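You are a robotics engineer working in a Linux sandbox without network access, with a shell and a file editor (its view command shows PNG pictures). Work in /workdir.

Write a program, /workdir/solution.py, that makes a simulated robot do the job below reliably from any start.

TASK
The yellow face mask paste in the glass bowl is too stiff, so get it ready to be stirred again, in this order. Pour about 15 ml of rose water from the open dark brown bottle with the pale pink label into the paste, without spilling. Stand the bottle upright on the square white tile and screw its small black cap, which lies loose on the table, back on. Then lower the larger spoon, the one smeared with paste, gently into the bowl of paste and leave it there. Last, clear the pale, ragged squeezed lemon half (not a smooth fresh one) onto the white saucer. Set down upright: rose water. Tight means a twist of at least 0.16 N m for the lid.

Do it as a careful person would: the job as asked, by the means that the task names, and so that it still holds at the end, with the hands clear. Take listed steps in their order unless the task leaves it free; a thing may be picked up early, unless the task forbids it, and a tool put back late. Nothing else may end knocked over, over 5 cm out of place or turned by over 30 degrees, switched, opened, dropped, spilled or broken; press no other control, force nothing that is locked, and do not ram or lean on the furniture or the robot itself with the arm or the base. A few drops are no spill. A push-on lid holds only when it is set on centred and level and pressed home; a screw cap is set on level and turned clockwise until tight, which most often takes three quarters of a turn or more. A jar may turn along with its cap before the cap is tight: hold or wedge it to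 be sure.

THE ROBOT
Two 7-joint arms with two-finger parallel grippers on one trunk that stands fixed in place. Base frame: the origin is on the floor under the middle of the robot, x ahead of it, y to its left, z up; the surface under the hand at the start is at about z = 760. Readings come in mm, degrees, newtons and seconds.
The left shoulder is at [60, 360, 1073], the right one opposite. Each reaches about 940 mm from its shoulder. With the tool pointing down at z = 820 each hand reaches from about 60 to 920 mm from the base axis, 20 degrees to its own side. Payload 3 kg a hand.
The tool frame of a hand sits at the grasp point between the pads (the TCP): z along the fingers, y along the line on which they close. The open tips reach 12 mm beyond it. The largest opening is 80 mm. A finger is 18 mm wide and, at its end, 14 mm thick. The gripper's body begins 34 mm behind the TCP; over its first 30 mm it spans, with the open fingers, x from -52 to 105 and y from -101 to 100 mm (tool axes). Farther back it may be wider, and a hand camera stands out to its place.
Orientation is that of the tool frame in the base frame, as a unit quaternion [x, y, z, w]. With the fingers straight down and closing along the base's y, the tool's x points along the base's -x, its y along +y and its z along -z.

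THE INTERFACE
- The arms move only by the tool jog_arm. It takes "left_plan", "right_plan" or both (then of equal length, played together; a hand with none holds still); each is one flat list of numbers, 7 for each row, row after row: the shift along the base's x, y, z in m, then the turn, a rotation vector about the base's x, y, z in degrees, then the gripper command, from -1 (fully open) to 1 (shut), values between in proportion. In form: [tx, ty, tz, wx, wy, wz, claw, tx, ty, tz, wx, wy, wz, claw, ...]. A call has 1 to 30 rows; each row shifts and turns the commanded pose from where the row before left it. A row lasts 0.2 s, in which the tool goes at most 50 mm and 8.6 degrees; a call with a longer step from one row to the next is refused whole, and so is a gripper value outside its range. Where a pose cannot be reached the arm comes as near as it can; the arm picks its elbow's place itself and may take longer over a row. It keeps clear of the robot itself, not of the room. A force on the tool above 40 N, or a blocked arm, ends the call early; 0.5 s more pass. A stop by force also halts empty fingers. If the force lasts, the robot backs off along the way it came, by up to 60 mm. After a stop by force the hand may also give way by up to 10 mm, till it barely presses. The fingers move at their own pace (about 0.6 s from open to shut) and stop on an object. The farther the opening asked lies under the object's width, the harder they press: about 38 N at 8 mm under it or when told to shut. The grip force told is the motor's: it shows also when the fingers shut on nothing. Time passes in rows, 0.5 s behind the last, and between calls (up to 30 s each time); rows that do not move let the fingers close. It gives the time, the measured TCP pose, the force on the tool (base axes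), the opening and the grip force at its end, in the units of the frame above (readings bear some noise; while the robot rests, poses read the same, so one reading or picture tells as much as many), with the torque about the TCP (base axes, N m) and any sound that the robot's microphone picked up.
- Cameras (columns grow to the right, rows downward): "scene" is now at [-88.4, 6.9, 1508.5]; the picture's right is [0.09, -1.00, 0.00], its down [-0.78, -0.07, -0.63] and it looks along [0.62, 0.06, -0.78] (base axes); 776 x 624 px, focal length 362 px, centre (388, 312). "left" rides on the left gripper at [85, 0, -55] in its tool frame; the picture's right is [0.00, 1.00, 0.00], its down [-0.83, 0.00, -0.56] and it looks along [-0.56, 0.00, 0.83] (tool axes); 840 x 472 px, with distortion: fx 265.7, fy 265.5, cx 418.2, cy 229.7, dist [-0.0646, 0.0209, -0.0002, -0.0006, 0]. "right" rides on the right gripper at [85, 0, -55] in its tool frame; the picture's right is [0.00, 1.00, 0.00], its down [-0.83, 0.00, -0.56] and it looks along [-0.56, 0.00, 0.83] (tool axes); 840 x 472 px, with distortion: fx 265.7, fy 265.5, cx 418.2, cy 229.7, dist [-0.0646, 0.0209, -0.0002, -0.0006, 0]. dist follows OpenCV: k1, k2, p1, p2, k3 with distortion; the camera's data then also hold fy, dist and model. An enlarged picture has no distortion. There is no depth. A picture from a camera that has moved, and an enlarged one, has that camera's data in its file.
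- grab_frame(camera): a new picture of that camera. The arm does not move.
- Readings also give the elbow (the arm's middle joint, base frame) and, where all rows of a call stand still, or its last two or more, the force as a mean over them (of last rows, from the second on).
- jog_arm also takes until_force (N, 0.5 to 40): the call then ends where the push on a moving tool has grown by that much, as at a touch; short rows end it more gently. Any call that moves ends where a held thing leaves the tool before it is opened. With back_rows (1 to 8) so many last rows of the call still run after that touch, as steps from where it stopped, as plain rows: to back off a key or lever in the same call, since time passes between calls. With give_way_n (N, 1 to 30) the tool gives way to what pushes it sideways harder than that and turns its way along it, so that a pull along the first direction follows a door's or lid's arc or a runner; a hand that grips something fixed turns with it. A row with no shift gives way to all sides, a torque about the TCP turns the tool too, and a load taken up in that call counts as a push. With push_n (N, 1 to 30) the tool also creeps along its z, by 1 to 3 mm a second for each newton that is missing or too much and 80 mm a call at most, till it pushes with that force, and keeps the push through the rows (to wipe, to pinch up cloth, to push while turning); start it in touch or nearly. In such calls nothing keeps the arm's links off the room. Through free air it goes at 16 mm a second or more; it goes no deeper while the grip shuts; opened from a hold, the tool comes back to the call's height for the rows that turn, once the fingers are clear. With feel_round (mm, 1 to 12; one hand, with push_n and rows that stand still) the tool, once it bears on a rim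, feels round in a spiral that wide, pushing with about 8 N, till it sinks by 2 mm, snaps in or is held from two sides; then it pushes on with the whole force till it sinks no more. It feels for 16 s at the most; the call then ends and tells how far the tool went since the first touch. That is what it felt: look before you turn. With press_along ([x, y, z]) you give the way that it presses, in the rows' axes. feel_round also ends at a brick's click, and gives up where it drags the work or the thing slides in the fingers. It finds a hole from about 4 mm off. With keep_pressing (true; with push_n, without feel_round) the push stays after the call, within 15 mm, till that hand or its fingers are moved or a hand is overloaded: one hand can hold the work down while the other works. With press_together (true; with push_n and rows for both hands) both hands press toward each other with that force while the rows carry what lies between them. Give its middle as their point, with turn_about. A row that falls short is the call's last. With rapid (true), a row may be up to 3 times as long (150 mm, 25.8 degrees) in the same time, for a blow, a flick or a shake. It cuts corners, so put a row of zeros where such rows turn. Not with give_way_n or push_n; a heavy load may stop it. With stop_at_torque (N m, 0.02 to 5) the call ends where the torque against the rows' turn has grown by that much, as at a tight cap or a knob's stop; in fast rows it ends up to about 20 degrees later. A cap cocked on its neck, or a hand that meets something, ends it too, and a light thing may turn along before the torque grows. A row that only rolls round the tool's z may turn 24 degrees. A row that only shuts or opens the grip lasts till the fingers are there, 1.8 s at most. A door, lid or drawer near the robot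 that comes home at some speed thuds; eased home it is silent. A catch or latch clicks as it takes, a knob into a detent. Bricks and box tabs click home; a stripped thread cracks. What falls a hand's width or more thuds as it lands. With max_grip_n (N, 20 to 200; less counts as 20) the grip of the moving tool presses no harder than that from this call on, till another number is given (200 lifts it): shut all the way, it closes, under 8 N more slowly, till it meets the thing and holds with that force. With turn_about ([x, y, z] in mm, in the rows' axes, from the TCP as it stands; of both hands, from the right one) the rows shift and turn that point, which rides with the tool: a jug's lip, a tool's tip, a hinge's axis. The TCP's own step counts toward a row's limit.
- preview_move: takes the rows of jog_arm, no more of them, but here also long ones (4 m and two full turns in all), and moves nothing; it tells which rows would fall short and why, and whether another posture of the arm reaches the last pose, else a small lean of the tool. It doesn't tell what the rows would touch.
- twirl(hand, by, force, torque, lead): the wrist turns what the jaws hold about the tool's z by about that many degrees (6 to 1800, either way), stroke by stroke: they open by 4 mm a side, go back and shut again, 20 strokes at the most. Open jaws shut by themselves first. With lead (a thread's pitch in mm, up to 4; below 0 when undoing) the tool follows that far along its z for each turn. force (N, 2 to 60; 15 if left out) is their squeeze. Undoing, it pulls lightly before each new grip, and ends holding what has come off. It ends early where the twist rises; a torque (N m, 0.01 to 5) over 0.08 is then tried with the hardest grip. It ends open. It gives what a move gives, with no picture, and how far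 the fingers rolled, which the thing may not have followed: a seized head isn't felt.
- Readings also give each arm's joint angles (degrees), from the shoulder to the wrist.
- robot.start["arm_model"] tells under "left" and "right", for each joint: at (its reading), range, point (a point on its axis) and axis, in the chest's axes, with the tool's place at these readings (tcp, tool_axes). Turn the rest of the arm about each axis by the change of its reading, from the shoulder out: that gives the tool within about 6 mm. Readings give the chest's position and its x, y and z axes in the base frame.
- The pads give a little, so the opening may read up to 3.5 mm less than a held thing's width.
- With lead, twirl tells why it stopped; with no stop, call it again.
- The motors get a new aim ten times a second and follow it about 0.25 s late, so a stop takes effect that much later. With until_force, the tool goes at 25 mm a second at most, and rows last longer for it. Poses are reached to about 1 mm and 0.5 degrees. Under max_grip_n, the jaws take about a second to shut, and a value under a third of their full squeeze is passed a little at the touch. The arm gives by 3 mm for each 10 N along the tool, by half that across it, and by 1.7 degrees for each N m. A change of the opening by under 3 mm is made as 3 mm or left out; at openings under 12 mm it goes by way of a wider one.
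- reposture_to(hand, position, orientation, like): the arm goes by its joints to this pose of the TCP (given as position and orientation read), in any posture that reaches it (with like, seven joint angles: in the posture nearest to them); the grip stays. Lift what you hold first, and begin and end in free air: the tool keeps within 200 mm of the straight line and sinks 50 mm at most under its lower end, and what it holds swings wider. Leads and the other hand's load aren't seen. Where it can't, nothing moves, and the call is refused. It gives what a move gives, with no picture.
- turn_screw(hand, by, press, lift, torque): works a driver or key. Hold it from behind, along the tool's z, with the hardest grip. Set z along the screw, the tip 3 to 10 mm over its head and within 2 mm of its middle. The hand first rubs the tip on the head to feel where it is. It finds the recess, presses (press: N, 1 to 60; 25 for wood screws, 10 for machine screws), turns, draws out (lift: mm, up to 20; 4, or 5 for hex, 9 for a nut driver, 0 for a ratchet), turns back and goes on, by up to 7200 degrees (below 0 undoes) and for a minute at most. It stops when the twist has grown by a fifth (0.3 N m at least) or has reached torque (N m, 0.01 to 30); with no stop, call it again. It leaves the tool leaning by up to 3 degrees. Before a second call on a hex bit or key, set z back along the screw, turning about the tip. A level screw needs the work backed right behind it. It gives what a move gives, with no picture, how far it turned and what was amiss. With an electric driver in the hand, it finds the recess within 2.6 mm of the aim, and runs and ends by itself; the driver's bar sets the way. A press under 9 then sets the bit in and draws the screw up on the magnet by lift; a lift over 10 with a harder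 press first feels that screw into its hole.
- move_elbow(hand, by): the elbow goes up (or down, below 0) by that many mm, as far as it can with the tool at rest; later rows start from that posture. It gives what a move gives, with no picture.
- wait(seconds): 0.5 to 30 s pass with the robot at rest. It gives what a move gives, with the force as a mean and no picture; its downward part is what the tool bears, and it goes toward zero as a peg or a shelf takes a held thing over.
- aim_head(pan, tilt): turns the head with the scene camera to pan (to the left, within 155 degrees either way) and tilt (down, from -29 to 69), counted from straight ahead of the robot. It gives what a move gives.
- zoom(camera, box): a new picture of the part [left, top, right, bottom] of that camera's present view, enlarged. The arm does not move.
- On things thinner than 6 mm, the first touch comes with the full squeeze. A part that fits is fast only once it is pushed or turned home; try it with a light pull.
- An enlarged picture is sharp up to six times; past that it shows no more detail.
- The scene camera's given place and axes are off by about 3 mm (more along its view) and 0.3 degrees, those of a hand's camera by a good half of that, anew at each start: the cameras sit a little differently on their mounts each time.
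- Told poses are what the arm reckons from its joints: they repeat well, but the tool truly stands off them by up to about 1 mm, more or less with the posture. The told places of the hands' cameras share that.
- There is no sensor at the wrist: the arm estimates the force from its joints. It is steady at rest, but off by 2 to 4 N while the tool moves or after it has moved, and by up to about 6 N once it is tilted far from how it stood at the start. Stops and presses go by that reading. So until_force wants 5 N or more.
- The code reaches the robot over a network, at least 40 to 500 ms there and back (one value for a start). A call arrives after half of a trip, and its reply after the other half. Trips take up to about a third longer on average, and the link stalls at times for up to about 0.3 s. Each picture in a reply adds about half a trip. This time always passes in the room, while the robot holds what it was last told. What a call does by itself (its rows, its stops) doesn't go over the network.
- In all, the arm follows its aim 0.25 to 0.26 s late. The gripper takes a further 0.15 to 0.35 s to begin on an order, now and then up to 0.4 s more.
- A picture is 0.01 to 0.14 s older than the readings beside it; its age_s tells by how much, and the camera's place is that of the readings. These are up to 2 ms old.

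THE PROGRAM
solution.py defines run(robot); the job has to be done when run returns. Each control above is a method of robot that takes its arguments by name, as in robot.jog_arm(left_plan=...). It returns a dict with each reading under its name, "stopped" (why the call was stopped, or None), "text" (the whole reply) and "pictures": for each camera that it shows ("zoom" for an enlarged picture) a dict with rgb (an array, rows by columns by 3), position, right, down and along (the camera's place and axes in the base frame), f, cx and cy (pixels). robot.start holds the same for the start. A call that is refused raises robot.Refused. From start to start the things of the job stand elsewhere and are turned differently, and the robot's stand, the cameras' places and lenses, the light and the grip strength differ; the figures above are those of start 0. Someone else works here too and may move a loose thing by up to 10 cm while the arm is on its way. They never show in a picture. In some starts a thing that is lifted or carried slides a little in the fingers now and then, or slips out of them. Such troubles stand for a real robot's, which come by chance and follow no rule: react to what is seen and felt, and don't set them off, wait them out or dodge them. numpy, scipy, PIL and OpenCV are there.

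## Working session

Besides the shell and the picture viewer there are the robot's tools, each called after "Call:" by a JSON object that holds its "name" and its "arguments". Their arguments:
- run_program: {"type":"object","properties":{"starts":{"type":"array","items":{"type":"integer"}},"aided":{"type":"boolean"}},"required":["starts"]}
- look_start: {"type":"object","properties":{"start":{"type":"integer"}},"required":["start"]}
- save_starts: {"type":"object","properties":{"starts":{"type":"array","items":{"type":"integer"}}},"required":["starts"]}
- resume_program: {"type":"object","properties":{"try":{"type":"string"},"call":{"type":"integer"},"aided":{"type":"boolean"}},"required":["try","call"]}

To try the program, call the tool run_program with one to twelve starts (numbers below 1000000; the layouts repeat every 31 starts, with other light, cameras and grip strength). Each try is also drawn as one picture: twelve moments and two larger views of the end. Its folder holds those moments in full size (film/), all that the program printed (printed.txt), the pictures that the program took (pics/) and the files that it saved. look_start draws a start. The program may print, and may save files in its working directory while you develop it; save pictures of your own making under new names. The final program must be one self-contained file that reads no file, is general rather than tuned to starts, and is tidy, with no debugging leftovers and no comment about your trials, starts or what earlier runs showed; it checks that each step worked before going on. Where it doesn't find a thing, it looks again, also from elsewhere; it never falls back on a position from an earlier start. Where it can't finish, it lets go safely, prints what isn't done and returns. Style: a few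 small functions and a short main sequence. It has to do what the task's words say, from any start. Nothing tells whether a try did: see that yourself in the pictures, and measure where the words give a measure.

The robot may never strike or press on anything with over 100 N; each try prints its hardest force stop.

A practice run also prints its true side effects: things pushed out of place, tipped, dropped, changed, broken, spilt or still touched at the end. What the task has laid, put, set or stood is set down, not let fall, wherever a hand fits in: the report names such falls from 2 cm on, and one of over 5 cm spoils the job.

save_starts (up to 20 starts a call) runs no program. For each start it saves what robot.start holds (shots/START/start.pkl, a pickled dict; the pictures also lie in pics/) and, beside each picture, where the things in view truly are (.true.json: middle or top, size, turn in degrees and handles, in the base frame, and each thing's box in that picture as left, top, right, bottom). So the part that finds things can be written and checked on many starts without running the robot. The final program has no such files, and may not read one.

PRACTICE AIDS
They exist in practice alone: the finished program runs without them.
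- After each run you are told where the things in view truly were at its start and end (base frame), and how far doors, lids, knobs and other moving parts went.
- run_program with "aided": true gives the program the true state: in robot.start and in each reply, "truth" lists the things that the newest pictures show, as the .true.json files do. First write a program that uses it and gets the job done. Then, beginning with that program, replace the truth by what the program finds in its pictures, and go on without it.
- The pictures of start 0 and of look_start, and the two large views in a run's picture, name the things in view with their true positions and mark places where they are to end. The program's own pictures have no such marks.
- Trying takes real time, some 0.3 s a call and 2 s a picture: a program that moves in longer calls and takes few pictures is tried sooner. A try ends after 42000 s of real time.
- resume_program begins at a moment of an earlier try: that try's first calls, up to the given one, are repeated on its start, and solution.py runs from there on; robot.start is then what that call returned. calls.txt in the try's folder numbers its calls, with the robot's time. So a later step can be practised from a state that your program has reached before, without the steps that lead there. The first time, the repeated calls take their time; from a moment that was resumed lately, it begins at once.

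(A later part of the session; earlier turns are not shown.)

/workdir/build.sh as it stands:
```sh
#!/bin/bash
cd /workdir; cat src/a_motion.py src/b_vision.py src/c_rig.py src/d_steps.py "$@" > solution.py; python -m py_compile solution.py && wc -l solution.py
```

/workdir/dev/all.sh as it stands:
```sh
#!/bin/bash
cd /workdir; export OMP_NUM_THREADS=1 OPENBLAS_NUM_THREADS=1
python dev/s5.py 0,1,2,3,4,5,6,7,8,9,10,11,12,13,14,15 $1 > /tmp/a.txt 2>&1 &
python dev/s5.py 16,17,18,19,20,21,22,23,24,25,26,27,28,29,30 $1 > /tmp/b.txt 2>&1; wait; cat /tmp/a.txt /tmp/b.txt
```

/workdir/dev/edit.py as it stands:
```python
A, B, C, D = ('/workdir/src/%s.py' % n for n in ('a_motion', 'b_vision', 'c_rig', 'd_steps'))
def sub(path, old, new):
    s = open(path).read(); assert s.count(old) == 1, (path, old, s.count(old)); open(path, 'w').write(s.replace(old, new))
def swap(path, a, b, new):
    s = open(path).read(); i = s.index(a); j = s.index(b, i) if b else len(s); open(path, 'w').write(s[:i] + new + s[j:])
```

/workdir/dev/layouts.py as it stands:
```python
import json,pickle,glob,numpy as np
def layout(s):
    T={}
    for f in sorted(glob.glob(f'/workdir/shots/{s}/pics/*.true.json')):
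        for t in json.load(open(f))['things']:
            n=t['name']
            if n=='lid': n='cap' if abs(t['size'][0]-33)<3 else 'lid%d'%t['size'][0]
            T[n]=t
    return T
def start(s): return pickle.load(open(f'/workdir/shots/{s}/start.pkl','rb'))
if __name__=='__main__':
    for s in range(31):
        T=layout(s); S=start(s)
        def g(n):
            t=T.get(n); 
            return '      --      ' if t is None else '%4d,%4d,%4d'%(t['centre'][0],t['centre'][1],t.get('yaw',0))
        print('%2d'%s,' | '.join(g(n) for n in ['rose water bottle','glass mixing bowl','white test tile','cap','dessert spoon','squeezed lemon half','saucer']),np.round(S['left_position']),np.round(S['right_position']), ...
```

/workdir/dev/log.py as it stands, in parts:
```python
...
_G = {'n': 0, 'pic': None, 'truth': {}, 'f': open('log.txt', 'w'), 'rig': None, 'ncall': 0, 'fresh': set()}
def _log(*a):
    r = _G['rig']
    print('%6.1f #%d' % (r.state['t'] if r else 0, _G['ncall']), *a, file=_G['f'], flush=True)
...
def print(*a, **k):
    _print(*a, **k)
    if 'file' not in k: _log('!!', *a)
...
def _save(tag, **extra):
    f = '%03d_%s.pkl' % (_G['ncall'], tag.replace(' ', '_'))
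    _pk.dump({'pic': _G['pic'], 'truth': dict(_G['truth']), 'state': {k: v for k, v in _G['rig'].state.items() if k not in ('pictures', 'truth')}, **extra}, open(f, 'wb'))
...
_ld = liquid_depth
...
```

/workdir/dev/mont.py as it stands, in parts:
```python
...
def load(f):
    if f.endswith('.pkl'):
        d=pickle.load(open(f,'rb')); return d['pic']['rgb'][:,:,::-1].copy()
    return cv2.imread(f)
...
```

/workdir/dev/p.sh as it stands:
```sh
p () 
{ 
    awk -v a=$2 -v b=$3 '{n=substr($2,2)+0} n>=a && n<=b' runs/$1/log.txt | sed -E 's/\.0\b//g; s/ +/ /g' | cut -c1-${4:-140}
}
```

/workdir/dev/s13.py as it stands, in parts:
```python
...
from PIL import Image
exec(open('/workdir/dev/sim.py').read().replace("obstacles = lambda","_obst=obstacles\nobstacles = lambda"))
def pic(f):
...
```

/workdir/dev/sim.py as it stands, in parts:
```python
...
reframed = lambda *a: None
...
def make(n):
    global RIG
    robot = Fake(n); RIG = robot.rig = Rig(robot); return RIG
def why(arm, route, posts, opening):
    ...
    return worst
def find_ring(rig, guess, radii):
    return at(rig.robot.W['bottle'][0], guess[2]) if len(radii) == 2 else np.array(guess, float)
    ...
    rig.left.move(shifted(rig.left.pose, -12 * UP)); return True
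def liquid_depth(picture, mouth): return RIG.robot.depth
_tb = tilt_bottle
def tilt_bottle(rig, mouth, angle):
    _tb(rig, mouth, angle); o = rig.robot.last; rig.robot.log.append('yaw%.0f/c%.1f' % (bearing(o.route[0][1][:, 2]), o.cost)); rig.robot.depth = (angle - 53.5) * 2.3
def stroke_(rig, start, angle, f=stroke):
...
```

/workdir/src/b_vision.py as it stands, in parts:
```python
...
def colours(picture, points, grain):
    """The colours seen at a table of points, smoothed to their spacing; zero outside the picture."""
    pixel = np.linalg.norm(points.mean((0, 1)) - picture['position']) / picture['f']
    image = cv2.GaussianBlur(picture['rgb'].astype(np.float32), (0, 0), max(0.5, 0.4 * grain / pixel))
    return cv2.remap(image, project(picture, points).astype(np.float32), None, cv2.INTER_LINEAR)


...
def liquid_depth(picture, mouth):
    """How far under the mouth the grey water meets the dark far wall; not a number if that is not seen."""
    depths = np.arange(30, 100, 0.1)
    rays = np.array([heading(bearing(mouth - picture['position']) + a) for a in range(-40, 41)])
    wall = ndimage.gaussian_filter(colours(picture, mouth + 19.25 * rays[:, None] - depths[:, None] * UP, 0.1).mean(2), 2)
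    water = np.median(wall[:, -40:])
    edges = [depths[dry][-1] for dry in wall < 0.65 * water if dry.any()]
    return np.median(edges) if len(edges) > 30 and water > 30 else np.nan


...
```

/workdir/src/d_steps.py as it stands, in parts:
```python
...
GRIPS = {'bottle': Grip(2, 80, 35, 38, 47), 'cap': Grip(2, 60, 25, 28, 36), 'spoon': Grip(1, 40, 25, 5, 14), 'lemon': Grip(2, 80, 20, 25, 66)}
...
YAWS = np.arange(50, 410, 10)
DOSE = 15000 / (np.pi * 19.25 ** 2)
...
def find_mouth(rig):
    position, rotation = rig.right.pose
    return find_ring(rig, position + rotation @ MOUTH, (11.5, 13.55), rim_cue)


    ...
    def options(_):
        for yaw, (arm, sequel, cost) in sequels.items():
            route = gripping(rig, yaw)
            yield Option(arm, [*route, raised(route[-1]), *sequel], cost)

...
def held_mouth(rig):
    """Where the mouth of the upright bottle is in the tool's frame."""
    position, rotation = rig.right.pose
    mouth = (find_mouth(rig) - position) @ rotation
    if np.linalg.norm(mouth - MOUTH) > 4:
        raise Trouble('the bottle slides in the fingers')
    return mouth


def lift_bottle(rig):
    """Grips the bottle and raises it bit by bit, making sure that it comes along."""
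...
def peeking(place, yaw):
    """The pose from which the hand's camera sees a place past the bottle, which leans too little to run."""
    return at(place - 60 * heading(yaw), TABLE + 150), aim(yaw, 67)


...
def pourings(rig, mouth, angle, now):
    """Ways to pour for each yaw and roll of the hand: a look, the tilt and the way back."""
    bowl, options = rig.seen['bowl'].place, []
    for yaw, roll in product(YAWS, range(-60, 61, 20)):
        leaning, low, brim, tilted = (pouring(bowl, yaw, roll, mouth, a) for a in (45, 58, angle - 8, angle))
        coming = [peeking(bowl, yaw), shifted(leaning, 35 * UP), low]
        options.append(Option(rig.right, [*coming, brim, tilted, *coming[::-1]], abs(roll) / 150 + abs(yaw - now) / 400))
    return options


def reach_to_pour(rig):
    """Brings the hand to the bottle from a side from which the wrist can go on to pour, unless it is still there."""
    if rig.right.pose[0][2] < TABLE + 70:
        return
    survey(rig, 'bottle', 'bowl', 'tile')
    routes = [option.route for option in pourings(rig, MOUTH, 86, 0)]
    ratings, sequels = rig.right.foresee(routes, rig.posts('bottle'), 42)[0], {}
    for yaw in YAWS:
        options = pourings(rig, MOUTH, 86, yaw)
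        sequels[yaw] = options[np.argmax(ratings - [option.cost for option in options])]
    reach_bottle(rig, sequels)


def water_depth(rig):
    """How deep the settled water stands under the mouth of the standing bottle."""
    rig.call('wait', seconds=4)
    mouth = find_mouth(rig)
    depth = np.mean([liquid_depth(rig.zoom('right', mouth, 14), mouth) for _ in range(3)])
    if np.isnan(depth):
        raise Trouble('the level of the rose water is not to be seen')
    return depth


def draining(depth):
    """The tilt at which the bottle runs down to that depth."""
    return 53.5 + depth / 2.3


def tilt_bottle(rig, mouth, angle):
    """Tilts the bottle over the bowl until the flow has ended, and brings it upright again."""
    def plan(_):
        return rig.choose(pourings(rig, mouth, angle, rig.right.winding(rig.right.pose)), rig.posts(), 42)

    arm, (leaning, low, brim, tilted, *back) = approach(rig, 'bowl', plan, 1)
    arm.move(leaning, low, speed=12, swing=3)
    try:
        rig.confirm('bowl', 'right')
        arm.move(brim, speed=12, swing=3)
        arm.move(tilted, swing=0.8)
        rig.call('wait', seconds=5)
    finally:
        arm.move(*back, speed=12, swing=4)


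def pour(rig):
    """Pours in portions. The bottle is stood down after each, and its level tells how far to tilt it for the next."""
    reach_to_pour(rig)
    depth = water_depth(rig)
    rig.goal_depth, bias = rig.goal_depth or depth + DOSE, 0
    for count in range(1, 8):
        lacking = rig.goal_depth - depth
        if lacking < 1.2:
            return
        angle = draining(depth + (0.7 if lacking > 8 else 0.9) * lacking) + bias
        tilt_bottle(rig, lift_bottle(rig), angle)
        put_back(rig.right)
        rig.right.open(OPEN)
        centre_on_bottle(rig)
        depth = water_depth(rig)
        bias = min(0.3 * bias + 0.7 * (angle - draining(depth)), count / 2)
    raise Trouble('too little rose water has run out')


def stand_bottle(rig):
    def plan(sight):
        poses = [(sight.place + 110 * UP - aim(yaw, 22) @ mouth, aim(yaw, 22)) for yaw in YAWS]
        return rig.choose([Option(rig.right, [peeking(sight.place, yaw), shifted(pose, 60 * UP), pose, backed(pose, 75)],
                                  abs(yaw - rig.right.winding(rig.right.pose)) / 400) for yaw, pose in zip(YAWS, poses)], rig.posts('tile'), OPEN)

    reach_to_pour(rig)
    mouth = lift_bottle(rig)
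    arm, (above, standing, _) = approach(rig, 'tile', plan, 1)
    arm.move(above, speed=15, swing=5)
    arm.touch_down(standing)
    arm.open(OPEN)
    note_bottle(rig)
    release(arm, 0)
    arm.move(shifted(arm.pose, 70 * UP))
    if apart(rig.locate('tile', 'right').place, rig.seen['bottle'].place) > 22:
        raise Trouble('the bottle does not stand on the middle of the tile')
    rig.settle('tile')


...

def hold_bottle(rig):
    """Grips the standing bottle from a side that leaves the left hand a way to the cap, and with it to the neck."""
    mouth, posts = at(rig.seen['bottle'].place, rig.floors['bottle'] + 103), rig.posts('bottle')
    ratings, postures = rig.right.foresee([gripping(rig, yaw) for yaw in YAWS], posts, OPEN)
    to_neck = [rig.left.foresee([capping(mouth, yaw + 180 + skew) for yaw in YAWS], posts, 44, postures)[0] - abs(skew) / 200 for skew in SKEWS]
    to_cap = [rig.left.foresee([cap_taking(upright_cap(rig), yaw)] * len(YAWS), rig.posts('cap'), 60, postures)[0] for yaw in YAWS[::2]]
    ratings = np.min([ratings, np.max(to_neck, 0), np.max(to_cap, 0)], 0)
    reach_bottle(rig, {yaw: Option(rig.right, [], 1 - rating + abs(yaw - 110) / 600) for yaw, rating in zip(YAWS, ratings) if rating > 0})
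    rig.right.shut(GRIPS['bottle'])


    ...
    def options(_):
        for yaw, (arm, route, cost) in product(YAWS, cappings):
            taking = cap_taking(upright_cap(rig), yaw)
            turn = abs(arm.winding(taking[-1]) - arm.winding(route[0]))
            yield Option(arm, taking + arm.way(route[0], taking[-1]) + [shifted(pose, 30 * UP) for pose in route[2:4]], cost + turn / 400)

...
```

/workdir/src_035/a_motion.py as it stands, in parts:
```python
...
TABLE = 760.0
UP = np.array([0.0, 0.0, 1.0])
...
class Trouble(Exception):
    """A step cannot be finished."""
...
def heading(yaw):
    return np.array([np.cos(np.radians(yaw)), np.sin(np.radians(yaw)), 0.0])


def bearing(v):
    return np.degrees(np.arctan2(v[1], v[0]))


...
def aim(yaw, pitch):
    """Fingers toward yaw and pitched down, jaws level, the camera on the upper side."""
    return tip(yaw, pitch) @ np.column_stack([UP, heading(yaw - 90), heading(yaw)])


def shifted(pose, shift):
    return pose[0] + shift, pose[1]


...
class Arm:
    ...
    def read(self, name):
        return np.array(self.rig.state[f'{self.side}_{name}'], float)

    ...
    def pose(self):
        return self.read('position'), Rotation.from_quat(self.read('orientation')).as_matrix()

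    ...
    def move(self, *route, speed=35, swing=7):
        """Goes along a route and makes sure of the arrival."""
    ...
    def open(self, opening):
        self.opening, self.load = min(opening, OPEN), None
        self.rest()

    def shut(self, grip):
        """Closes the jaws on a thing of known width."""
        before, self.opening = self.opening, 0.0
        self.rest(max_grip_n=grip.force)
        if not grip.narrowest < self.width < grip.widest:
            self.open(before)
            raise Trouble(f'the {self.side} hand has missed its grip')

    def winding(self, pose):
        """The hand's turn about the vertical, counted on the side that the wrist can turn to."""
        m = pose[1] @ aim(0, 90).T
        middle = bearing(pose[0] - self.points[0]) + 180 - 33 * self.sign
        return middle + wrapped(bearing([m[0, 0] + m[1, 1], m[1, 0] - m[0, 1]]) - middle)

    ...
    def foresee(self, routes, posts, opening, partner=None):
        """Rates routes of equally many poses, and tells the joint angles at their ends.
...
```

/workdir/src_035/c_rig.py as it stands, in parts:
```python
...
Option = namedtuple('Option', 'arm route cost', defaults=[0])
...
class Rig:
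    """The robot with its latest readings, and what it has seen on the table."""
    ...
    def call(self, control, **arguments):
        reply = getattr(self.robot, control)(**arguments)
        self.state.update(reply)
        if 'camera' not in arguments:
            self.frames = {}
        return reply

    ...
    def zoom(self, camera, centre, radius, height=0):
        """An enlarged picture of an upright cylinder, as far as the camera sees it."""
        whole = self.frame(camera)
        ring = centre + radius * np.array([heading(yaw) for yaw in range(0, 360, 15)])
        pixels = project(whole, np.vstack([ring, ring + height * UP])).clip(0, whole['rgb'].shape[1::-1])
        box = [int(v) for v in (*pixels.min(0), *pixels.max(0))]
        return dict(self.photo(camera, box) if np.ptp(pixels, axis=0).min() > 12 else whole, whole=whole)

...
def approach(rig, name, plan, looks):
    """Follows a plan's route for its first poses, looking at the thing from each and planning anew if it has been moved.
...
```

```bash
cd /workdir && . dev/p.sh; p 034_start131 101 118 190; echo; p 035_start151 70 88 190; echo; p 035_start149 101 114 170;  echo; p 035_start153 131 141 170; echo; p 034_start129 71 80 170; echo; p 026_start90 28 38 170; grep -h "left the\|leaves\|slid" runs/02*/log.txt | cut -c1-150 | head
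```

```text
 136.3 #101 DEPTH 59.9
 139.1 #102 shut right 41.9 22.9
 140 #105 mouth [ 653.9 -110. 877.6] 0.75 guess [ 654.6 -110.9 876.5] true [655, -110, 825] yaw -162 tilt 0 z [774, 877]
 141.6 #108 mouth [ 653.8 -109.9 892.2] 0.73 guess [ 654.4 -111. 891.4] true [655, -109, 840] yaw -162 tilt 0 z [788, 892]
 143.1 #111 mouth [ 653.8 -109.9 906. ] 0.71 guess [ 654.4 -110.9 904.7] true [655, -109, 854] yaw -162 tilt 0 z [802, 906]
 143.1 #112 choose 252 right rating 0.37 cost 0.16 yaw 80 pitch 67 1.0s
 147.5 #113 stopped jog_arm stopped in row 10 (right hand): the held thing left the tool; the commanded pose is now the measured one
 147.5 #113 jog_arm heard: thud
 147.5 #113 MOVED rose water bottle [655, -109, 854] -> [721, -199, 782] yaw 176 tilt 90 z [756, 807]
 147.5 #113 !! Trying to pour the rose water: the right arm has stopped in row 10 (right hand): the held thing left the tool; the commanded pose is now the measured one

 122.5 #70 DEPTH 64.7
 128.3 #71 in hand right rose water bottle [ 0.7 -0.7 -3.5] tilt 0 pitch 22.1 w 41.5
 128.3 #71 shut right 41.5 33.9
 129.6 #74 mouth [ 397.6 -162.9 878.2] 0.75 guess [ 397.1 -162.8 876.4] true [397, -163, 826] yaw 65 tilt 0 z [774, 877]
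 132.8 #77 mouth [ 397.6 -162.9 891.8] 0.77 guess [ 397.1 -162.9 890.8] true [397, -163, 839] yaw 65 tilt 0 z [788, 891]
 135.9 #80 mouth [ 398.1 -163.7 906.3] 0.76 guess [ 397.1 -163.6 905.1] true [398, -164, 854] yaw 65 tilt 0 z [802, 905]
 135.9 #81 choose 252 right rating 0.89 cost 0.00 yaw 110 pitch 67 1.4s
 141.3 #82 stopped jog_arm stopped in row 4 (right hand): the held thing left the tool; the commanded pose is now the measured one
 141.3 #82 MOVED rose water bottle [398, -164, 854] -> [340, -132, 782] yaw 63 tilt 90 z [760, 803]
 141.3 #82 !! Trying to pour the rose water: the right arm has stopped in row 4 (right hand): the held thing left the tool; the commanded pose is now the measured one

 150.1 #101 DEPTH 70.4
 150.1 #102 DEPTH 70.4
 150.1 #102 ==== done pour the rose water
 150.1 #102 ==== STEP stand the bottle on the tile
 153.6 #103 shut right 41.5 24.1
 154.6 #106 mouth [ 318.3 -112.7 876.9] 0.69 guess [ 318.1 -112. 876.5] true [318, -113, 825] yaw 65 tilt 0 z [773, 877]
 156.6 #107 in hand right rose water bottle [-12.6 -0.4 2.6] tilt 0 pitch 21.8 w 41.5
 156.6 #109 mouth [ 316.5 -111.1 879.2] 0.44 guess [ 317.6 -111.8 890.7] true [318, -112, 825] yaw 65 tilt 0 z [773, 876]
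 156.6 #109 !! Trying to stand the bottle on the tile: the bottle slides in the fingers
 161.9 #113 stopped jog_arm stopped in row 7 (right hand): the force on the tool changed by as much as was asked; the commanded pose now lies on the row's line, as far al
 163 #114 stopped jog_arm stopped in row 2 (right hand): the force on the tool changed by as much as was asked; the commanded pose now lies on the row's line, as far alon

 184.8 #131 DEPTH 66.8
 184.8 #132 DEPTH 66.8
 184.8 #133 DEPTH 66.5
 184.8 #133 ==== done pour the rose water
 184.8 #133 ==== STEP stand the bottle on the tile
 188.1 #134 in hand right rose water bottle [ 1. 0.7 -2.9] tilt 0 pitch 21.9 w 41.5
 188.1 #134 shut right 41.5 35.6
 189.1 #135 in hand right rose water bottle [-12.3 -0. 2.3] tilt 1 pitch 21.9 w 41.5
 189.1 #137 mouth [ 608.6 -196.5 866.8] 0.47 guess [ 607. -195.2 877.3] true [607, -195, 812] yaw -46 tilt 1 z [760, 863]
 189.1 #137 !! Trying to stand the bottle on the tile: the bottle slides in the fingers
 193.3 #141 stopped jog_arm stopped in row 2 (right hand): the force on the tool changed by as much as was asked; the commanded pose now lies on the row's line, as far al

 98.6 #71 DEPTH 56.1
 102 #72 shut right 41.6 33.8
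 103.1 #73 in hand right rose water bottle [-11.8 -0.7 1.8] tilt 0 pitch 22.2 w 41.6
 103.1 #75 mouth [ 649.9 -141.2 864.4] 0.63 guess [ 650.9 -142. 876.6] true [650, -141, 812] yaw -14 tilt 0 z [760, 863]
 103.1 #75 !! Trying to pour the rose water: the bottle slides in the fingers
 107.6 #79 stopped jog_arm stopped in row 3 (right hand): the force on the tool changed by as much as was asked; the commanded pose now lies on the row's line, as far alo
 108.7 #80 stopped jog_arm stopped in row 2 (right hand): the force on the tool changed by as much as was asked; the commanded pose now lies on the row's line, as far alo

 38.9 #28 mouth [ 730.7 -127.5 864.3] 0.68 guess [ 732.6 -128.9 863.6] true [731, -128, 811] yaw -5 tilt 0 z [760, 863]
 42.6 #30 in hand right rose water bottle [ 1.4 0.6 -0.7] tilt 0 pitch 21.8 w 41.6
 42.6 #30 shut right 41.6 37.6
 44.1 #31 stopped jog_arm stopped in row 5 (right hand): the held thing left the tool; the commanded pose is now the measured one
 44.1 #31 in hand right rose water bottle [-53.1 0.6 23.1] tilt 1 pitch 21.9 w 25.9
 44.1 #31 !! Trying to pour the rose water: the right arm has stopped in row 5 (right hand): the held thing left the tool; the commanded pose is now the measured one
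 46.2 #33 stopped jog_arm stopped in row 3 (right hand): the held thing left the tool; the commanded pose is now the measured one
 46.2 #33 !! While clearing the hands: the right arm has stopped in row 3 (right hand): the held thing left the tool; the commanded pose is now the measured one
 52.3 #35 ==== STEP pour the rose water
 58 #37 mouth [ 418.4 -432.2 1173.4] 0.00 guess [ 400.7 -440.5 1174. ] true [735, -128, 811] yaw -6 tilt 0 z [760, 863]
 58 #37 !! Trying to pour the rose water: the top of the bottle is not where it should be
 168.2 #107 stopped jog_arm stopped in row 25 (left hand): the held thing left the tool; the commanded pose is now the measured one
 168.2 #107 !! Trying to screw the cap on: the left arm has stopped in row 25 (left hand): the held thing left the tool; the commanded pose is now the
  44.1 #31 stopped jog_arm stopped in row 5 (right hand): the held thing left the tool; the commanded pose is now the measured one
  44.1 #31 !! Trying to pour the rose water: the right arm has stopped in row 5 (right hand): the held thing left the tool; the commanded pose is now 
  46.2 #33 stopped jog_arm stopped in row 3 (right hand): the held thing left the tool; the commanded pose is now the measured one
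  46.2 #33 !! While clearing the hands: the right arm has stopped in row 3 (right hand): the held thing left the tool; the commanded pose is now the m
 431.0 #255 stopped jog_arm stopped in row 5 (right hand): the held thing left the tool; the commanded pose is now the measured one
 431.0 #255 !! Trying to lay the spoon in the bowl: the right arm has stopped in row 5 (right hand): the held thing left the tool; the commanded pose 
  66.2 #42 stopped jog_arm stopped in row 3 (right hand): the held thing left the tool; the commanded pose is now the measured one
```

```bash
cd /workdir && grep -n "SKEWS =\|rim_cue\|0.28" src/*.py && python3 - <<'E'
exec(open('dev/edit.py').read())
swap(B,'def liquid_depth','    water = np','''def liquid_depth(picture):
    """How far under the mouth the grey water meets the dark far wall, in a picture told in the mouth's frame; not a number if that is not seen."""
    depths = np.arange(30, 100, 0.1)
    rays = np.array([heading(bearing(-picture['position']) + a) for a in range(-40, 41)])
    wall = ndimage.gaussian_filter(colours(picture, 19.25 * rays[:, None] - depths[:, None] * UP, 0.1).mean(2), 2)
''')
sub(D,"raise Trouble('the bottle slides in the fingers')","raise Trouble('the bottle does not sit right in the fingers')")
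sub(D,'''a look, the tilt and the way back."""''','''a look, the tilt and the way back to upright."""''')
sub(D,'''        coming = [peeking(bowl, yaw), shifted(leaning, 35 * UP), low]
        options.append(Option(rig.right, [*coming, brim, tilted, *coming[::-1]], abs(roll) / 150 + abs(yaw - now) / 400))
''','''        look, high = peeking(bowl, yaw), shifted(leaning, 35 * UP)
        route = [look, high, low, brim, tilted, low, high, (look[0], aim(yaw, 22))]
        options.append(Option(rig.right, route, abs(roll) / 150 + abs(yaw - now) / 400))
''')
sub(D,''', unless it is still there."""
    if rig.right.pose[0][2] < TABLE + 70:
        return
''','''."""
''')
swap(D,'def water_depth','    if np.isnan','''def water_depth(rig):
    """How deep the settled water stands under the mouth of the upright bottle, standing or held."""
    rig.call('wait', seconds=4)
    arm, mouth = rig.right, find_mouth(rig)
    axes = arm.pose[1] @ arm.load.origin[1].T if arm.load else np.eye(3)
    depth = liquid_depth(reframed(rig.zoom('right', mouth, 14), mouth, axes))
''')
sub(D,"return 53.5 + depth / 2.3","return 56.9 + depth / 2.6")
sub(D,"arm, (leaning, low, brim, tilted, *back) = approach(rig, 'bowl', plan, 1)\n    arm.move(leaning, low,","arm, (high, low, brim, tilted, *back) = approach(rig, 'bowl', plan, 1)\n    arm.move(high, low,")
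swap(D,'def pour(rig)','def stand_bottle','''def pour(rig):
    """Pours in portions; after each, the level in the bottle tells how far to tilt it for the next."""
    reach_to_pour(rig)
    depth = water_depth(rig)
    rig.goal_depth = rig.goal_depth or depth + DOSE
    mouth = lift_bottle(rig)
    offset, bias = depth - water_depth(rig), 0
    for count in range(1, 8):
        lacking = rig.goal_depth - depth
        if lacking < 1.2:
            return
        angle = draining(depth + (0.7 if lacking > 8 else 1) * lacking) + bias
        tilt_bottle(rig, mouth, angle)
        before, depth, mouth = mouth, water_depth(rig) + offset, held_mouth(rig)
        surprise = angle - bias - draining(depth)
        if abs(surprise) > 1 and np.linalg.norm(mouth - before) > 1:
            raise Trouble('the bottle has turned in the fingers, so that its level reads wrongly')
        bias = min(bias + 0.6 * surprise, count / 2)
    raise Trouble('too little rose water has run out')


''')
sub(D,'''    reach_to_pour(rig)
    mouth = lift_bottle(rig)
    arm, (above''','''    if not rig.right.load:
        reach_to_pour(rig)
        lift_bottle(rig)
    mouth = held_mouth(rig)
    arm, (above''')
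sub(D,"zip(YAWS, ratings) if rating > 0})\n    rig.right.shut(GRIPS['bottle'])\n","zip(YAWS, ratings) if rating > -0.3})\n    rig.right.shut(GRIPS['bottle'])\n    position, rotation = rig.right.pose\n    return position + rotation @ held_mouth(rig)\n")
sub(D,"and with it to the neck.\"\"\"","and with it to the neck; tells where the mouth is.\"\"\"")
sub(D,'''    hold_bottle(rig)
    arm, mouth, facing = rig.left, find_mouth(rig), bearing''','''    mouth = hold_bottle(rig)
    arm, facing = rig.left, bearing''')
sub('dev/sim.py',"def liquid_depth(picture, mouth)","def liquid_depth(picture)")
sub('dev/sim.py',"(angle - 53.5) * 2.3","(angle - 56.9) * 2.6")
sub('dev/sim.py',"def find_ring(rig, guess, radii):","def find_ring(rig, guess, radii, cue=0):")
sub('dev/log.py',"def liquid_depth(picture, mouth):\n    d = _ld(picture, mouth); _log('DEPTH', d and round(d, 2)); _save('depth', mouth=mouth); return d","def liquid_depth(picture):\n    d = _ld(picture); _log('DEPTH', d and round(d, 2)); _G['pic'] = picture; _save('depth'); return d")
E
timeout 570 dev/all.sh | cut -c1-200
```

```text
src/b_vision.py:115:def rim_cue(view, scale):
src/b_vision.py:180:    'bottle': Kind(22, 103, 103, 12.5 * CIRCLE, 0, bottle_cue, 1, 0.28),
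src/d_steps.py:75:    return find_ring(rig, position + rotation @ MOUTH, (11.5, 13.55), rim_cue)
src/d_steps.py:233:SKEWS = np.arange(-50, 51, 10)
0 reach.plan:r0.91 tilt:r0.91 yaw100/c0.0 tilt:r0.92 yaw100/c0.0 stand:r0.97 reach.plan:r0.75 reach.plan:l0.45 REPOSTURE left reach.plan:r0.54 Slay:r0.54 
1 reach.plan:r0.59 tilt:r0.64 yaw90/c0.1 tilt:r0.64 yaw90/c0.1 reach.plan:r0.97 reach.plan:l0.46 cap_bottle:l0.58 reach.plan:r0.54 Slay:r0.54 
2 reach.plan:r0.59 tilt:r0.64 yaw90/c0.1 tilt:r0.64 yaw90/c0.1 reach.plan:r0.97 reach.plan:l0.73 Slay:r0.95 REPOSTURE right 
3 reach.plan:r0.96 tilt:r0.92 yaw-50/c0.0 tilt:r0.92 yaw-50/c0.0 reach.plan:r0.97 reach.plan:l0.86 REPOSTURE left Slay:r0.98 
4 reach.plan:r0.69 tilt:r0.88 yaw-10/c0.0 tilt:r0.73 yaw-10/c0.0 REPOSTURE right reach.plan:r0.97 reach.plan:l0.81 cap_bottle:l0.96 Slay:l0.94 REPOSTURE left lemon_laying:l0.67 lemon_laying:l0.48 
5 reach.plan:r0.59 tilt:r0.64 yaw-30/c0.1 tilt:r0.64 yaw-30/c0.1 reach.plan:r0.97 reach.plan:l0.76 REPOSTURE left Slay:l0.94 
6 tilt:r0.92 yaw-80/c0.0 tilt:r0.92 yaw-80/c0.0 reach.plan:r0.97 reach.plan:l0.80 Slay:r0.98 REPOSTURE right 
7 reach.plan:r0.53 tilt:r0.60 yaw-30/c0.2 tilt:r0.54 yaw-30/c0.1 reach.plan:r0.97 reach.plan:l0.86 cap_bottle:l0.57 Slay:r0.94 
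8 reach.plan:r0.59 tilt:r0.64 yaw-30/c0.1 tilt:r0.64 yaw-30/c0.1 reach.plan:r0.97 reach.plan:l0.56 REPOSTURE left Slay:l0.94 
9 reach.plan:r0.59 tilt:r0.64 yaw-30/c0.1 tilt:r0.64 yaw-30/c0.1 reach.plan:r0.97 reach.plan:l0.55 REPOSTURE left reach.plan:l0.64 Slay:l0.64 
10 reach.plan:r0.20 tilt:r0.92 yaw-80/c0.0 tilt:r0.92 yaw-80/c0.0 reach.plan:r0.97 reach.plan:l0.84 cap_bottle:l0.64 Slay:r0.98 
11 reach.plan:r0.97 tilt:r0.92 yaw100/c0.1 tilt:r0.92 yaw100/c0.0 reach.plan:r0.97 reach.plan:l0.37 Slay:l0.94 REPOSTURE left 
12 reach.plan:r0.59 tilt:r0.64 yaw90/c0.1 tilt:r0.64 yaw90/c0.1 reach.plan:r0.92 reach.plan:l0.79 REPOSTURE left Slay:l0.94 
13 tilt:r0.92 yaw130/c0.0 tilt:r0.92 yaw130/c0.0 reach.plan:r0.97 reach.plan:l0.46 cap_bottle:l0.75 REPOSTURE left 
14 tilt:r0.92 yaw120/c0.0 tilt:r0.92 yaw120/c0.0 reach.plan:r0.97 reach.plan:l0.77 Slay:r0.98 REPOSTURE right 
15 reach.plan:r0.59 tilt:r0.64 yaw90/c0.1 tilt:r0.64 yaw90/c0.1 reach.plan:r0.97 reach.plan:l0.76 reach.plan:r0.68 Slay:r0.75 
16 reach.plan:r0.56 tilt:r0.62 yaw-30/c0.2 tilt:r0.60 yaw-30/c0.1 reach.plan:r0.97 reach.plan:l0.46 cap_bottle:l0.91 Slay:r0.94 
17 reach.plan:r0.59 tilt:r0.64 yaw100/c0.1 tilt:r0.64 yaw100/c0.1 stand:r0.81 reach.plan:r0.97 reach.plan:l0.81 REPOSTURE left Slay:r0.95 
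18 tilt:r0.92 yaw-60/c0.0 tilt:r0.92 yaw-60/c0.0 reach.plan:r0.97 reach.plan:l0.55 cap_bottle:l0.95 REPOSTURE left Slay:r0.98 
19 tilt:r0.92 yaw-50/c0.0 tilt:r0.92 yaw-50/c0.0 reach.plan:r0.97 reach.plan:l0.86 Slay:r0.98 REPOSTURE right 
20 tilt:r0.92 yaw-40/c0.0 tilt:r0.92 yaw-40/c0.0 reach.plan:r0.97 reach.plan:l0.84 Slay:r0.98 
21 reach.plan:r0.96 tilt:r0.92 yaw110/c0.0 tilt:r0.85 yaw110/c0.0 reach.plan:r0.97 reach.plan:l0.84 REPOSTURE left Slay:r0.98 
22 reach.plan:r0.87 tilt:r0.92 yaw-20/c0.0 tilt:r0.92 yaw-20/c0.0 reach.plan:r0.97 reach.plan:l0.86 REPOSTURE left Slay:r0.98 
23 reach.plan:r-0.01 tilt:r0.35 yaw70/c0.3 tilt:r0.33 yaw70/c0.3 reach.plan:r0.97 reach.plan:l0.86 Slay:r0.94 lemon_laying:l0.90 lemon_laying:l0.80 
24 reach.plan:r0.59 tilt:r0.70 yaw-20/c0.0 tilt:r0.54 yaw-20/c0.0 reach.plan:r0.97 reach.plan:l0.35 Slay:r0.95 
25 reach.plan:r0.82 tilt:r0.92 yaw-40/c0.0 tilt:r0.92 yaw-40/c0.0 reach.plan:r0.97 reach.plan:l0.79 Slay:r0.98 REPOSTURE right 
26 reach.plan:r-0.01 tilt:r0.47 yaw-0/c0.3 tilt:r0.47 yaw-0/c0.3 stand:r-10.38 REPOSTURE right reach.plan:r0.97 reach.plan:l0.81 REPOSTURE left reach.plan:l0.49 Slay:l0.49 
27 reach.plan:r0.98 tilt:r0.92 yaw110/c0.0 tilt:r0.92 yaw110/c0.0 reach.plan:r0.97 reach.plan:l0.79 REPOSTURE left Slay:r0.98 
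28 reach.plan:r0.92 tilt:r0.92 yaw-20/c0.0 tilt:r0.92 yaw-20/c0.0 REPOSTURE right reach.plan:r0.97 reach.plan:l0.81 Slay:r0.95 REPOSTURE right lemon_laying:l0.34 lemon_laying:l0.17 
29 reach.plan:r0.87 tilt:r0.89 yaw100/c0.0 tilt:r0.79 yaw100/c0.0 reach.plan:r0.97 reach.plan:l0.40 Slay:r0.98 
30 tilt:r0.92 yaw110/c0.0 tilt:r0.92 yaw110/c0.0 reach.plan:r0.97 reach.plan:l0.78 Slay:r0.98 REPOSTURE right 
```

```bash
cd /workdir && cat > /tmp/s.py <<'E'
exec(open('/workdir/dev/sim.py').read())
_c2=Rig.choose
def ch(self,options,posts,opening):
    o=_c2(self,options,posts,opening); r=o.arm.foresee([x.route for x in options],posts,opening)[0]
    print('  ',sys._getframe(2).f_code.co_name,sys._getframe(3).f_code.co_name,'now %.0f'%o.arm.winding(o.arm.pose),[round(o.arm.winding(p)) for p in o.route],why(o.arm,o.route,posts,opening), r.clip(-9).round(1) if len(r)==36 else '')
    return o
Rig.choose=ch
for n in (23,26):
    rig=make(n); rig.robot.depth=62; print(n,{k:v[0][:2] for k,v in rig.robot.W.items()})
    pour(rig); stand_bottle(rig)
E
python3 /tmp/s.py
```

```text
23 {'bottle': array([ 782., -244.]), 'bowl': array([ 890., -108.]), 'tile': array([ 577., -199.]), 'spoon': array([587.4, 181.5]), 'lemon': array([718.,  75.]), 'saucer': array([911., 164.]), 'cap': array([540., -40.]), 'empty bowl': array([725., 425.])}
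   approach reach now 205 [70, 70, 70, 70, 70, 87, 91, 98, 101, 91, 87, 70] (-0.01, 'room', 10, array([14., 68., -2., 57., 25., 21., 82.]), array([ 915., -171.,  844.])) [-9. -6. -0. -0. -0. -0. -9. -9. -9. -9. -9. -9. -9. -9. -9. -9. -9. -9. -9. -9. -9. -9. -9. -0. -0. -0. -0. -0. -0. -0. -9. -9. -9. -9. -9. -9.]
   approach tilt_bottle now 70 [70, 87, 91, 97, 100, 91, 87, 70] (0.35, 'stretch', 0, array([ 11.,  59.,  -3.,  47.,  25.,  64., 111.]), array([ 869., -164.,  960.])) 
   approach tilt_bottle now 70 [70, 87, 91, 98, 100, 91, 87, 70] (0.33, 'j7', 0, array([  8.,  59.,   3.,  47.,  19.,  63., 112.]), array([ 869., -164.,  960.])) 
   approach stand_bottle now 70 [70, 70, 70, 70] (1.02, 'room', 4, array([-42.,  35.,  42., 133.,  89.,  44.,  19.]), array([ 566., -229.,  831.])) [ 0.6  1.   1.   1.   1.   1.   1.   1.   1.   1.   0.8 -0.5 -9.  -9.  -9.  -9.  -9.  -9.  -9.  -0.7 -3.5 -9.  -9.  -9.  -9.  -9.  -9.  -9.  -9.  -9.  -9.  -9.  -9.  -9.  -9.   0. ]
26 {'bottle': array([ 638., -123.]), 'bowl': array([852.,  36.]), 'tile': array([ 540., -251.]), 'spoon': array([485.8, 230.1]), 'lemon': array([668., 125.]), 'saucer': array([923., 356.]), 'cap': array([490.,  10.]), 'empty bowl': array([675., 475.])}
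   approach reach now 205 [360, 360, 360, 360, 360, 343, 339, 332, 329, 339, 343, 360] (-0.01, 'room', 10, array([  12.,   68.,   28.,   64.,  -28.,   18., -120.]), array([801.,  81., 844.])) [-9. -9. -9. -9. -9. -9. -9. -9. -9. -9. -9. -9. -9. -9. -9. -9. -9. -9. -9. -9. -9. -9. -0. -0. -0. -0. -0. -0. -0. -0. -0. -0. -9. -9. -9. -9.]
   approach tilt_bottle now 360 [360, 343, 339, 333, 330, 339, 343, 360] (0.47, 'room', 3, array([  13.,   68.,   25.,   64.,  -24.,   17., -122.]), array([801.,  81., 844.])) 
   approach tilt_bottle now 360 [360, 343, 339, 332, 330, 339, 343, 360] (0.47, 'room', 3, array([  17.,   66.,   20.,   65.,  -13.,   16., -128.]), array([801.,  81., 844.])) 
   approach stand_bottle now 360 [300, 300, 300, 300] (-2.4, 'miss', 1, array([ 133.,  -14., -108.,  139.,  -53.,   48.,  -55.]), array([ 510., -199.,  910.])) [-9.  -9.  -9.  -9.  -9.  -9.  -9.  -9.  -9.  -9.  -9.  -9.  -9.  -0.3 -0.6 -0.7  0.1  0.8  1.   1.   1.   1.   1.   1.   1.   1.  -5.7  0.1  0.2  0.  -9.  -9.  -9.  -9.  -9.  -9. ]
```

```bash
cd /workdir && ./build.sh dev/log.py && python3 -c "import solution" && rm -rf src_036 && cp -r src src_036
```

```text
1406 solution.py
```

Call:
{"name": "run_program", "arguments": {"starts": [140,146,150], "aided": true}}

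```text
start 140: the program ran to its end; ended at 506 s after 285 calls; force stops 0; side effects: none; picture: runs/036_start140/film.png
truly, at the start (base frame, mm): rose water bottle middle [474.0, -230.0, 811.0], turned -75.0 degrees; glass mixing bowl middle [827.0, 1.0, 784.0], turned 44.0 degrees; white test tile middle [716.0, -187.0, 763.0], turned -134.0 degrees; dessert spoon middle [588.0, -83.0, 767.0], turned -73.0 degrees; squeezed lemon half middle [668.0, 125.0, 775.0]; saucer middle [825.0, 231.0, 770.0], turned 62.0 degrees; lid middle [490.0, 10.0, 770.0], turned 90.0 degrees; lid middle [405.0, -455.0, 841.0], turned 110.0 degrees; teaspoon middle [535.0, -435.0, 767.0], turned 98.0 degrees; dial middle [515.0, 485.0, 808.0], turned to 0.0 degrees (shut 0.0, open 355.0); cornflour tub middle [405.0, -455.0, 801.0], turned 110.0 degrees; kitchen timer middle [515.0, 485.0, 777.0], turned 70.0 degrees; empty glass bowl middle [675.0, 475.0, 784.0], turned 90.0 degrees; lid middle [410.0, -575.0, 852.0], turned 125.0 degrees
truly, at the end (base frame, mm): rose water bottle middle [718.0, -190.0, 818.0], turned -75.0 degrees; glass mixing bowl middle [827.0, 1.0, 784.0], turned 44.0 degrees; white test tile middle [716.0, -187.0, 763.0], turned -134.0 degrees; dessert spoon middle [786.0, -25.0, 803.0], turned 30.0 degrees; squeezed lemon half middle [827.0, 234.0, 779.0]; saucer middle [825.0, 233.0, 770.0], turned 62.0 degrees; lid middle [405.0, -455.0, 841.0], turned 110.0 degrees; lid middle [410.0, -575.0, 852.0], turned 125.0 degrees; cornflour tub middle [405.0, -455.0, 801.0], turned 110.0 degrees; dial middle [515.0, 485.0, 808.0], turned to 0.0 degrees (shut 0.0, open 355.0); lid middle [525.0, -585.0, 829.0], turned 130.0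 degrees; honey jar middle [410.0, -575.0, 808.0], turned 125.0 degrees; kitchen timer middle [515.0, 485.0, 777.0], turned 70.0 degrees; teaspoon middle [535.0, -435.0, 767.0], turned 98.0 degrees; turmeric jar middle [525.0, -585.0, 796.0], turned 130.0 degrees; kitchen scale middle [465.0, 635.0, 769.0], turned 90.0 degrees
truly, parts that move: dial turns from 0 (shut) to 355 (open) degrees: 0 at the start, 0 to 0 on the way, 0 at the end; kitchen scale tare button slides from 0 (shut) to 2 (open) mm: -0 at the start, -0 to -0 on the way, -0 at the end
Done.

start 146: the program ran to its end; ended at 447 s after 255 calls; force stops 0; side effects: none; picture: runs/036_start146/film.png
truly, at the start (base frame, mm): rose water bottle middle [514.0, -2.0, 811.0], turned -112.0 degrees; glass mixing bowl middle [685.0, -81.0, 784.0], turned 70.0 degrees; white test tile middle [514.0, -295.0, 763.0], turned -33.0 degrees; dessert spoon middle [368.0, 117.0, 767.0], turned -147.0 degrees; squeezed lemon half middle [618.0, 75.0, 775.0]; saucer middle [629.0, 229.0, 770.0], turned 109.0 degrees; empty glass bowl middle [625.0, 425.0, 784.0], turned 90.0 degrees; dial middle [465.0, 435.0, 808.0], turned to 0.0 degrees (shut 0.0, open 355.0); lid middle [440.0, -40.0, 770.0], turned 90.0 degrees; lid middle [615.0, 550.0, 842.0], turned 90.0 degrees; kitchen timer middle [465.0, 435.0, 777.0], turned 70.0 degrees; lid middle [355.0, -505.0, 841.0], turned 110.0 degrees; teaspoon middle [485.0, -485.0, 767.0], turned 98.0 degrees; small glass jar middle [615.0, 550.0, 803.0], turned 90.0 degrees; cornflour tub middle [355.0, -505.0, 801.0], turned 110.0 degrees
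truly, at the end (base frame, mm): rose water bottle middle [511.0, -294.0, 818.0], turned -147.0 degrees; glass mixing bowl middle [685.0, -81.0, 784.0], turned 70.0 degrees; white test tile middle [514.0, -295.0, 763.0], turned -33.0 degrees; dessert spoon middle [647.0, -112.0, 803.0], turned 40.0 degrees; squeezed lemon half middle [636.0, 227.0, 779.0]; saucer middle [629.0, 229.0, 770.0], turned 109.0 degrees; lid middle [355.0, -505.0, 841.0], turned 110.0 degrees; lid middle [511.0, -294.0, 863.0], turned 155.0 degrees; dial middle [465.0, 435.0, 808.0], turned to 0.0 degrees (shut 0.0, open 355.0); lid middle [360.0, -625.0, 852.0], turned 125.0 degrees; cornflour tub middle [355.0, -505.0, 801.0], turned 110.0 degrees; kitchen timer middle [465.0, 435.0, 777.0], turned 70.0 degrees; lid middle [475.0, -635.0, 829.0], turned 130.0 degrees; teaspoon middle [485.0, -485.0, 767.0], turned 98.0 degrees; lid middle [615.0, 550.0, 842.0], turned 90.0 degrees; honey jar middle [360.0, -625.0, 808.0], turned 125.0 degrees
truly, parts that move: dial turns from 0 (shut) to 355 (open) degrees: 0 at the start, 0 to 0 on the way, 0 at the end; kitchen scale tare button slides from 0 (shut) to 2 (open) mm: -0 at the start, -0 to -0 on the way, -0 at the end
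Done.

start 150: the program ran to its end; ended at 503 s after 310 calls; force stops 0; side effects: none; picture: runs/036_start150/film.png
truly, at the start (base frame, mm): rose water bottle middle [638.0, -123.0, 811.0], turned -58.0 degrees; glass mixing bowl middle [852.0, 36.0, 784.0], turned -81.0 degrees; white test tile middle [540.0, -251.0, 763.0], turned 130.0 degrees; dessert spoon middle [470.0, 289.0, 767.0], turned -75.0 degrees; squeezed lemon half middle [668.0, 125.0, 775.0]; saucer middle [923.0, 356.0, 770.0], turned -59.0 degrees; lid middle [490.0, 10.0, 770.0], turned 90.0 degrees; teaspoon middle [535.0, -435.0, 767.0], turned 98.0 degrees; lid middle [405.0, -455.0, 841.0], turned 110.0 degrees; cornflour tub middle [405.0, -455.0, 801.0], turned 110.0 degrees; fresh lemon half middle [835.0, -355.0, 774.0]; dial middle [515.0, 485.0, 808.0], turned to 0.0 degrees (shut 0.0, open 355.0); kitchen timer middle [515.0, 485.0, 777.0], turned 70.0 degrees; lid middle [525.0, -585.0, 829.0], turned 130.0 degrees; lemon juicer middle [660.0, -550.0, 797.0], turned 120.0 degrees
truly, at the end (base frame, mm): rose water bottle middle [542.0, -253.0, 818.0], turned -121.0 degrees; glass mixing bowl middle [852.0, 36.0, 784.0], turned -81.0 degrees; white test tile middle [540.0, -251.0, 763.0], turned 130.0 degrees; dessert spoon middle [806.0, 19.0, 803.0], turned 19.0 degrees; squeezed lemon half middle [910.0, 359.0, 779.0]; saucer middle [923.0, 358.0, 770.0], turned -59.0 degrees; lid middle [405.0, -455.0, 841.0], turned 110.0 degrees; lid middle [410.0, -575.0, 852.0], turned 125.0 degrees; cornflour tub middle [405.0, -455.0, 801.0], turned 110.0 degrees; dial middle [515.0, 485.0, 808.0], turned to 0.0 degrees (shut 0.0, open 355.0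); lid middle [542.0, -253.0, 863.0], turned 130.0 degrees; lid middle [525.0, -585.0, 829.0], turned 130.0 degrees; honey jar middle [410.0, -575.0, 808.0], turned 125.0 degrees; kitchen timer middle [515.0, 485.0, 777.0], turned 70.0 degrees; teaspoon middle [535.0, -435.0, 767.0], turned 98.0 degrees; turmeric jar middle [525.0, -585.0, 796.0], turned 130.0 degrees
truly, parts that move: dial turns from 0 (shut) to 355 (open) degrees: 0 at the start, 0 to 0 on the way, 0 at the end; kitchen scale tare button slides from 0 (shut) to 2 (open) mm: -0 at the start, -0 to -0 on the way, -0 at the end
Trying to lay the spoon in the bowl: the left arm has stopped in row 6 (left hand): the held thing left the tool; the commanded pose is now the measured one
Done.
```

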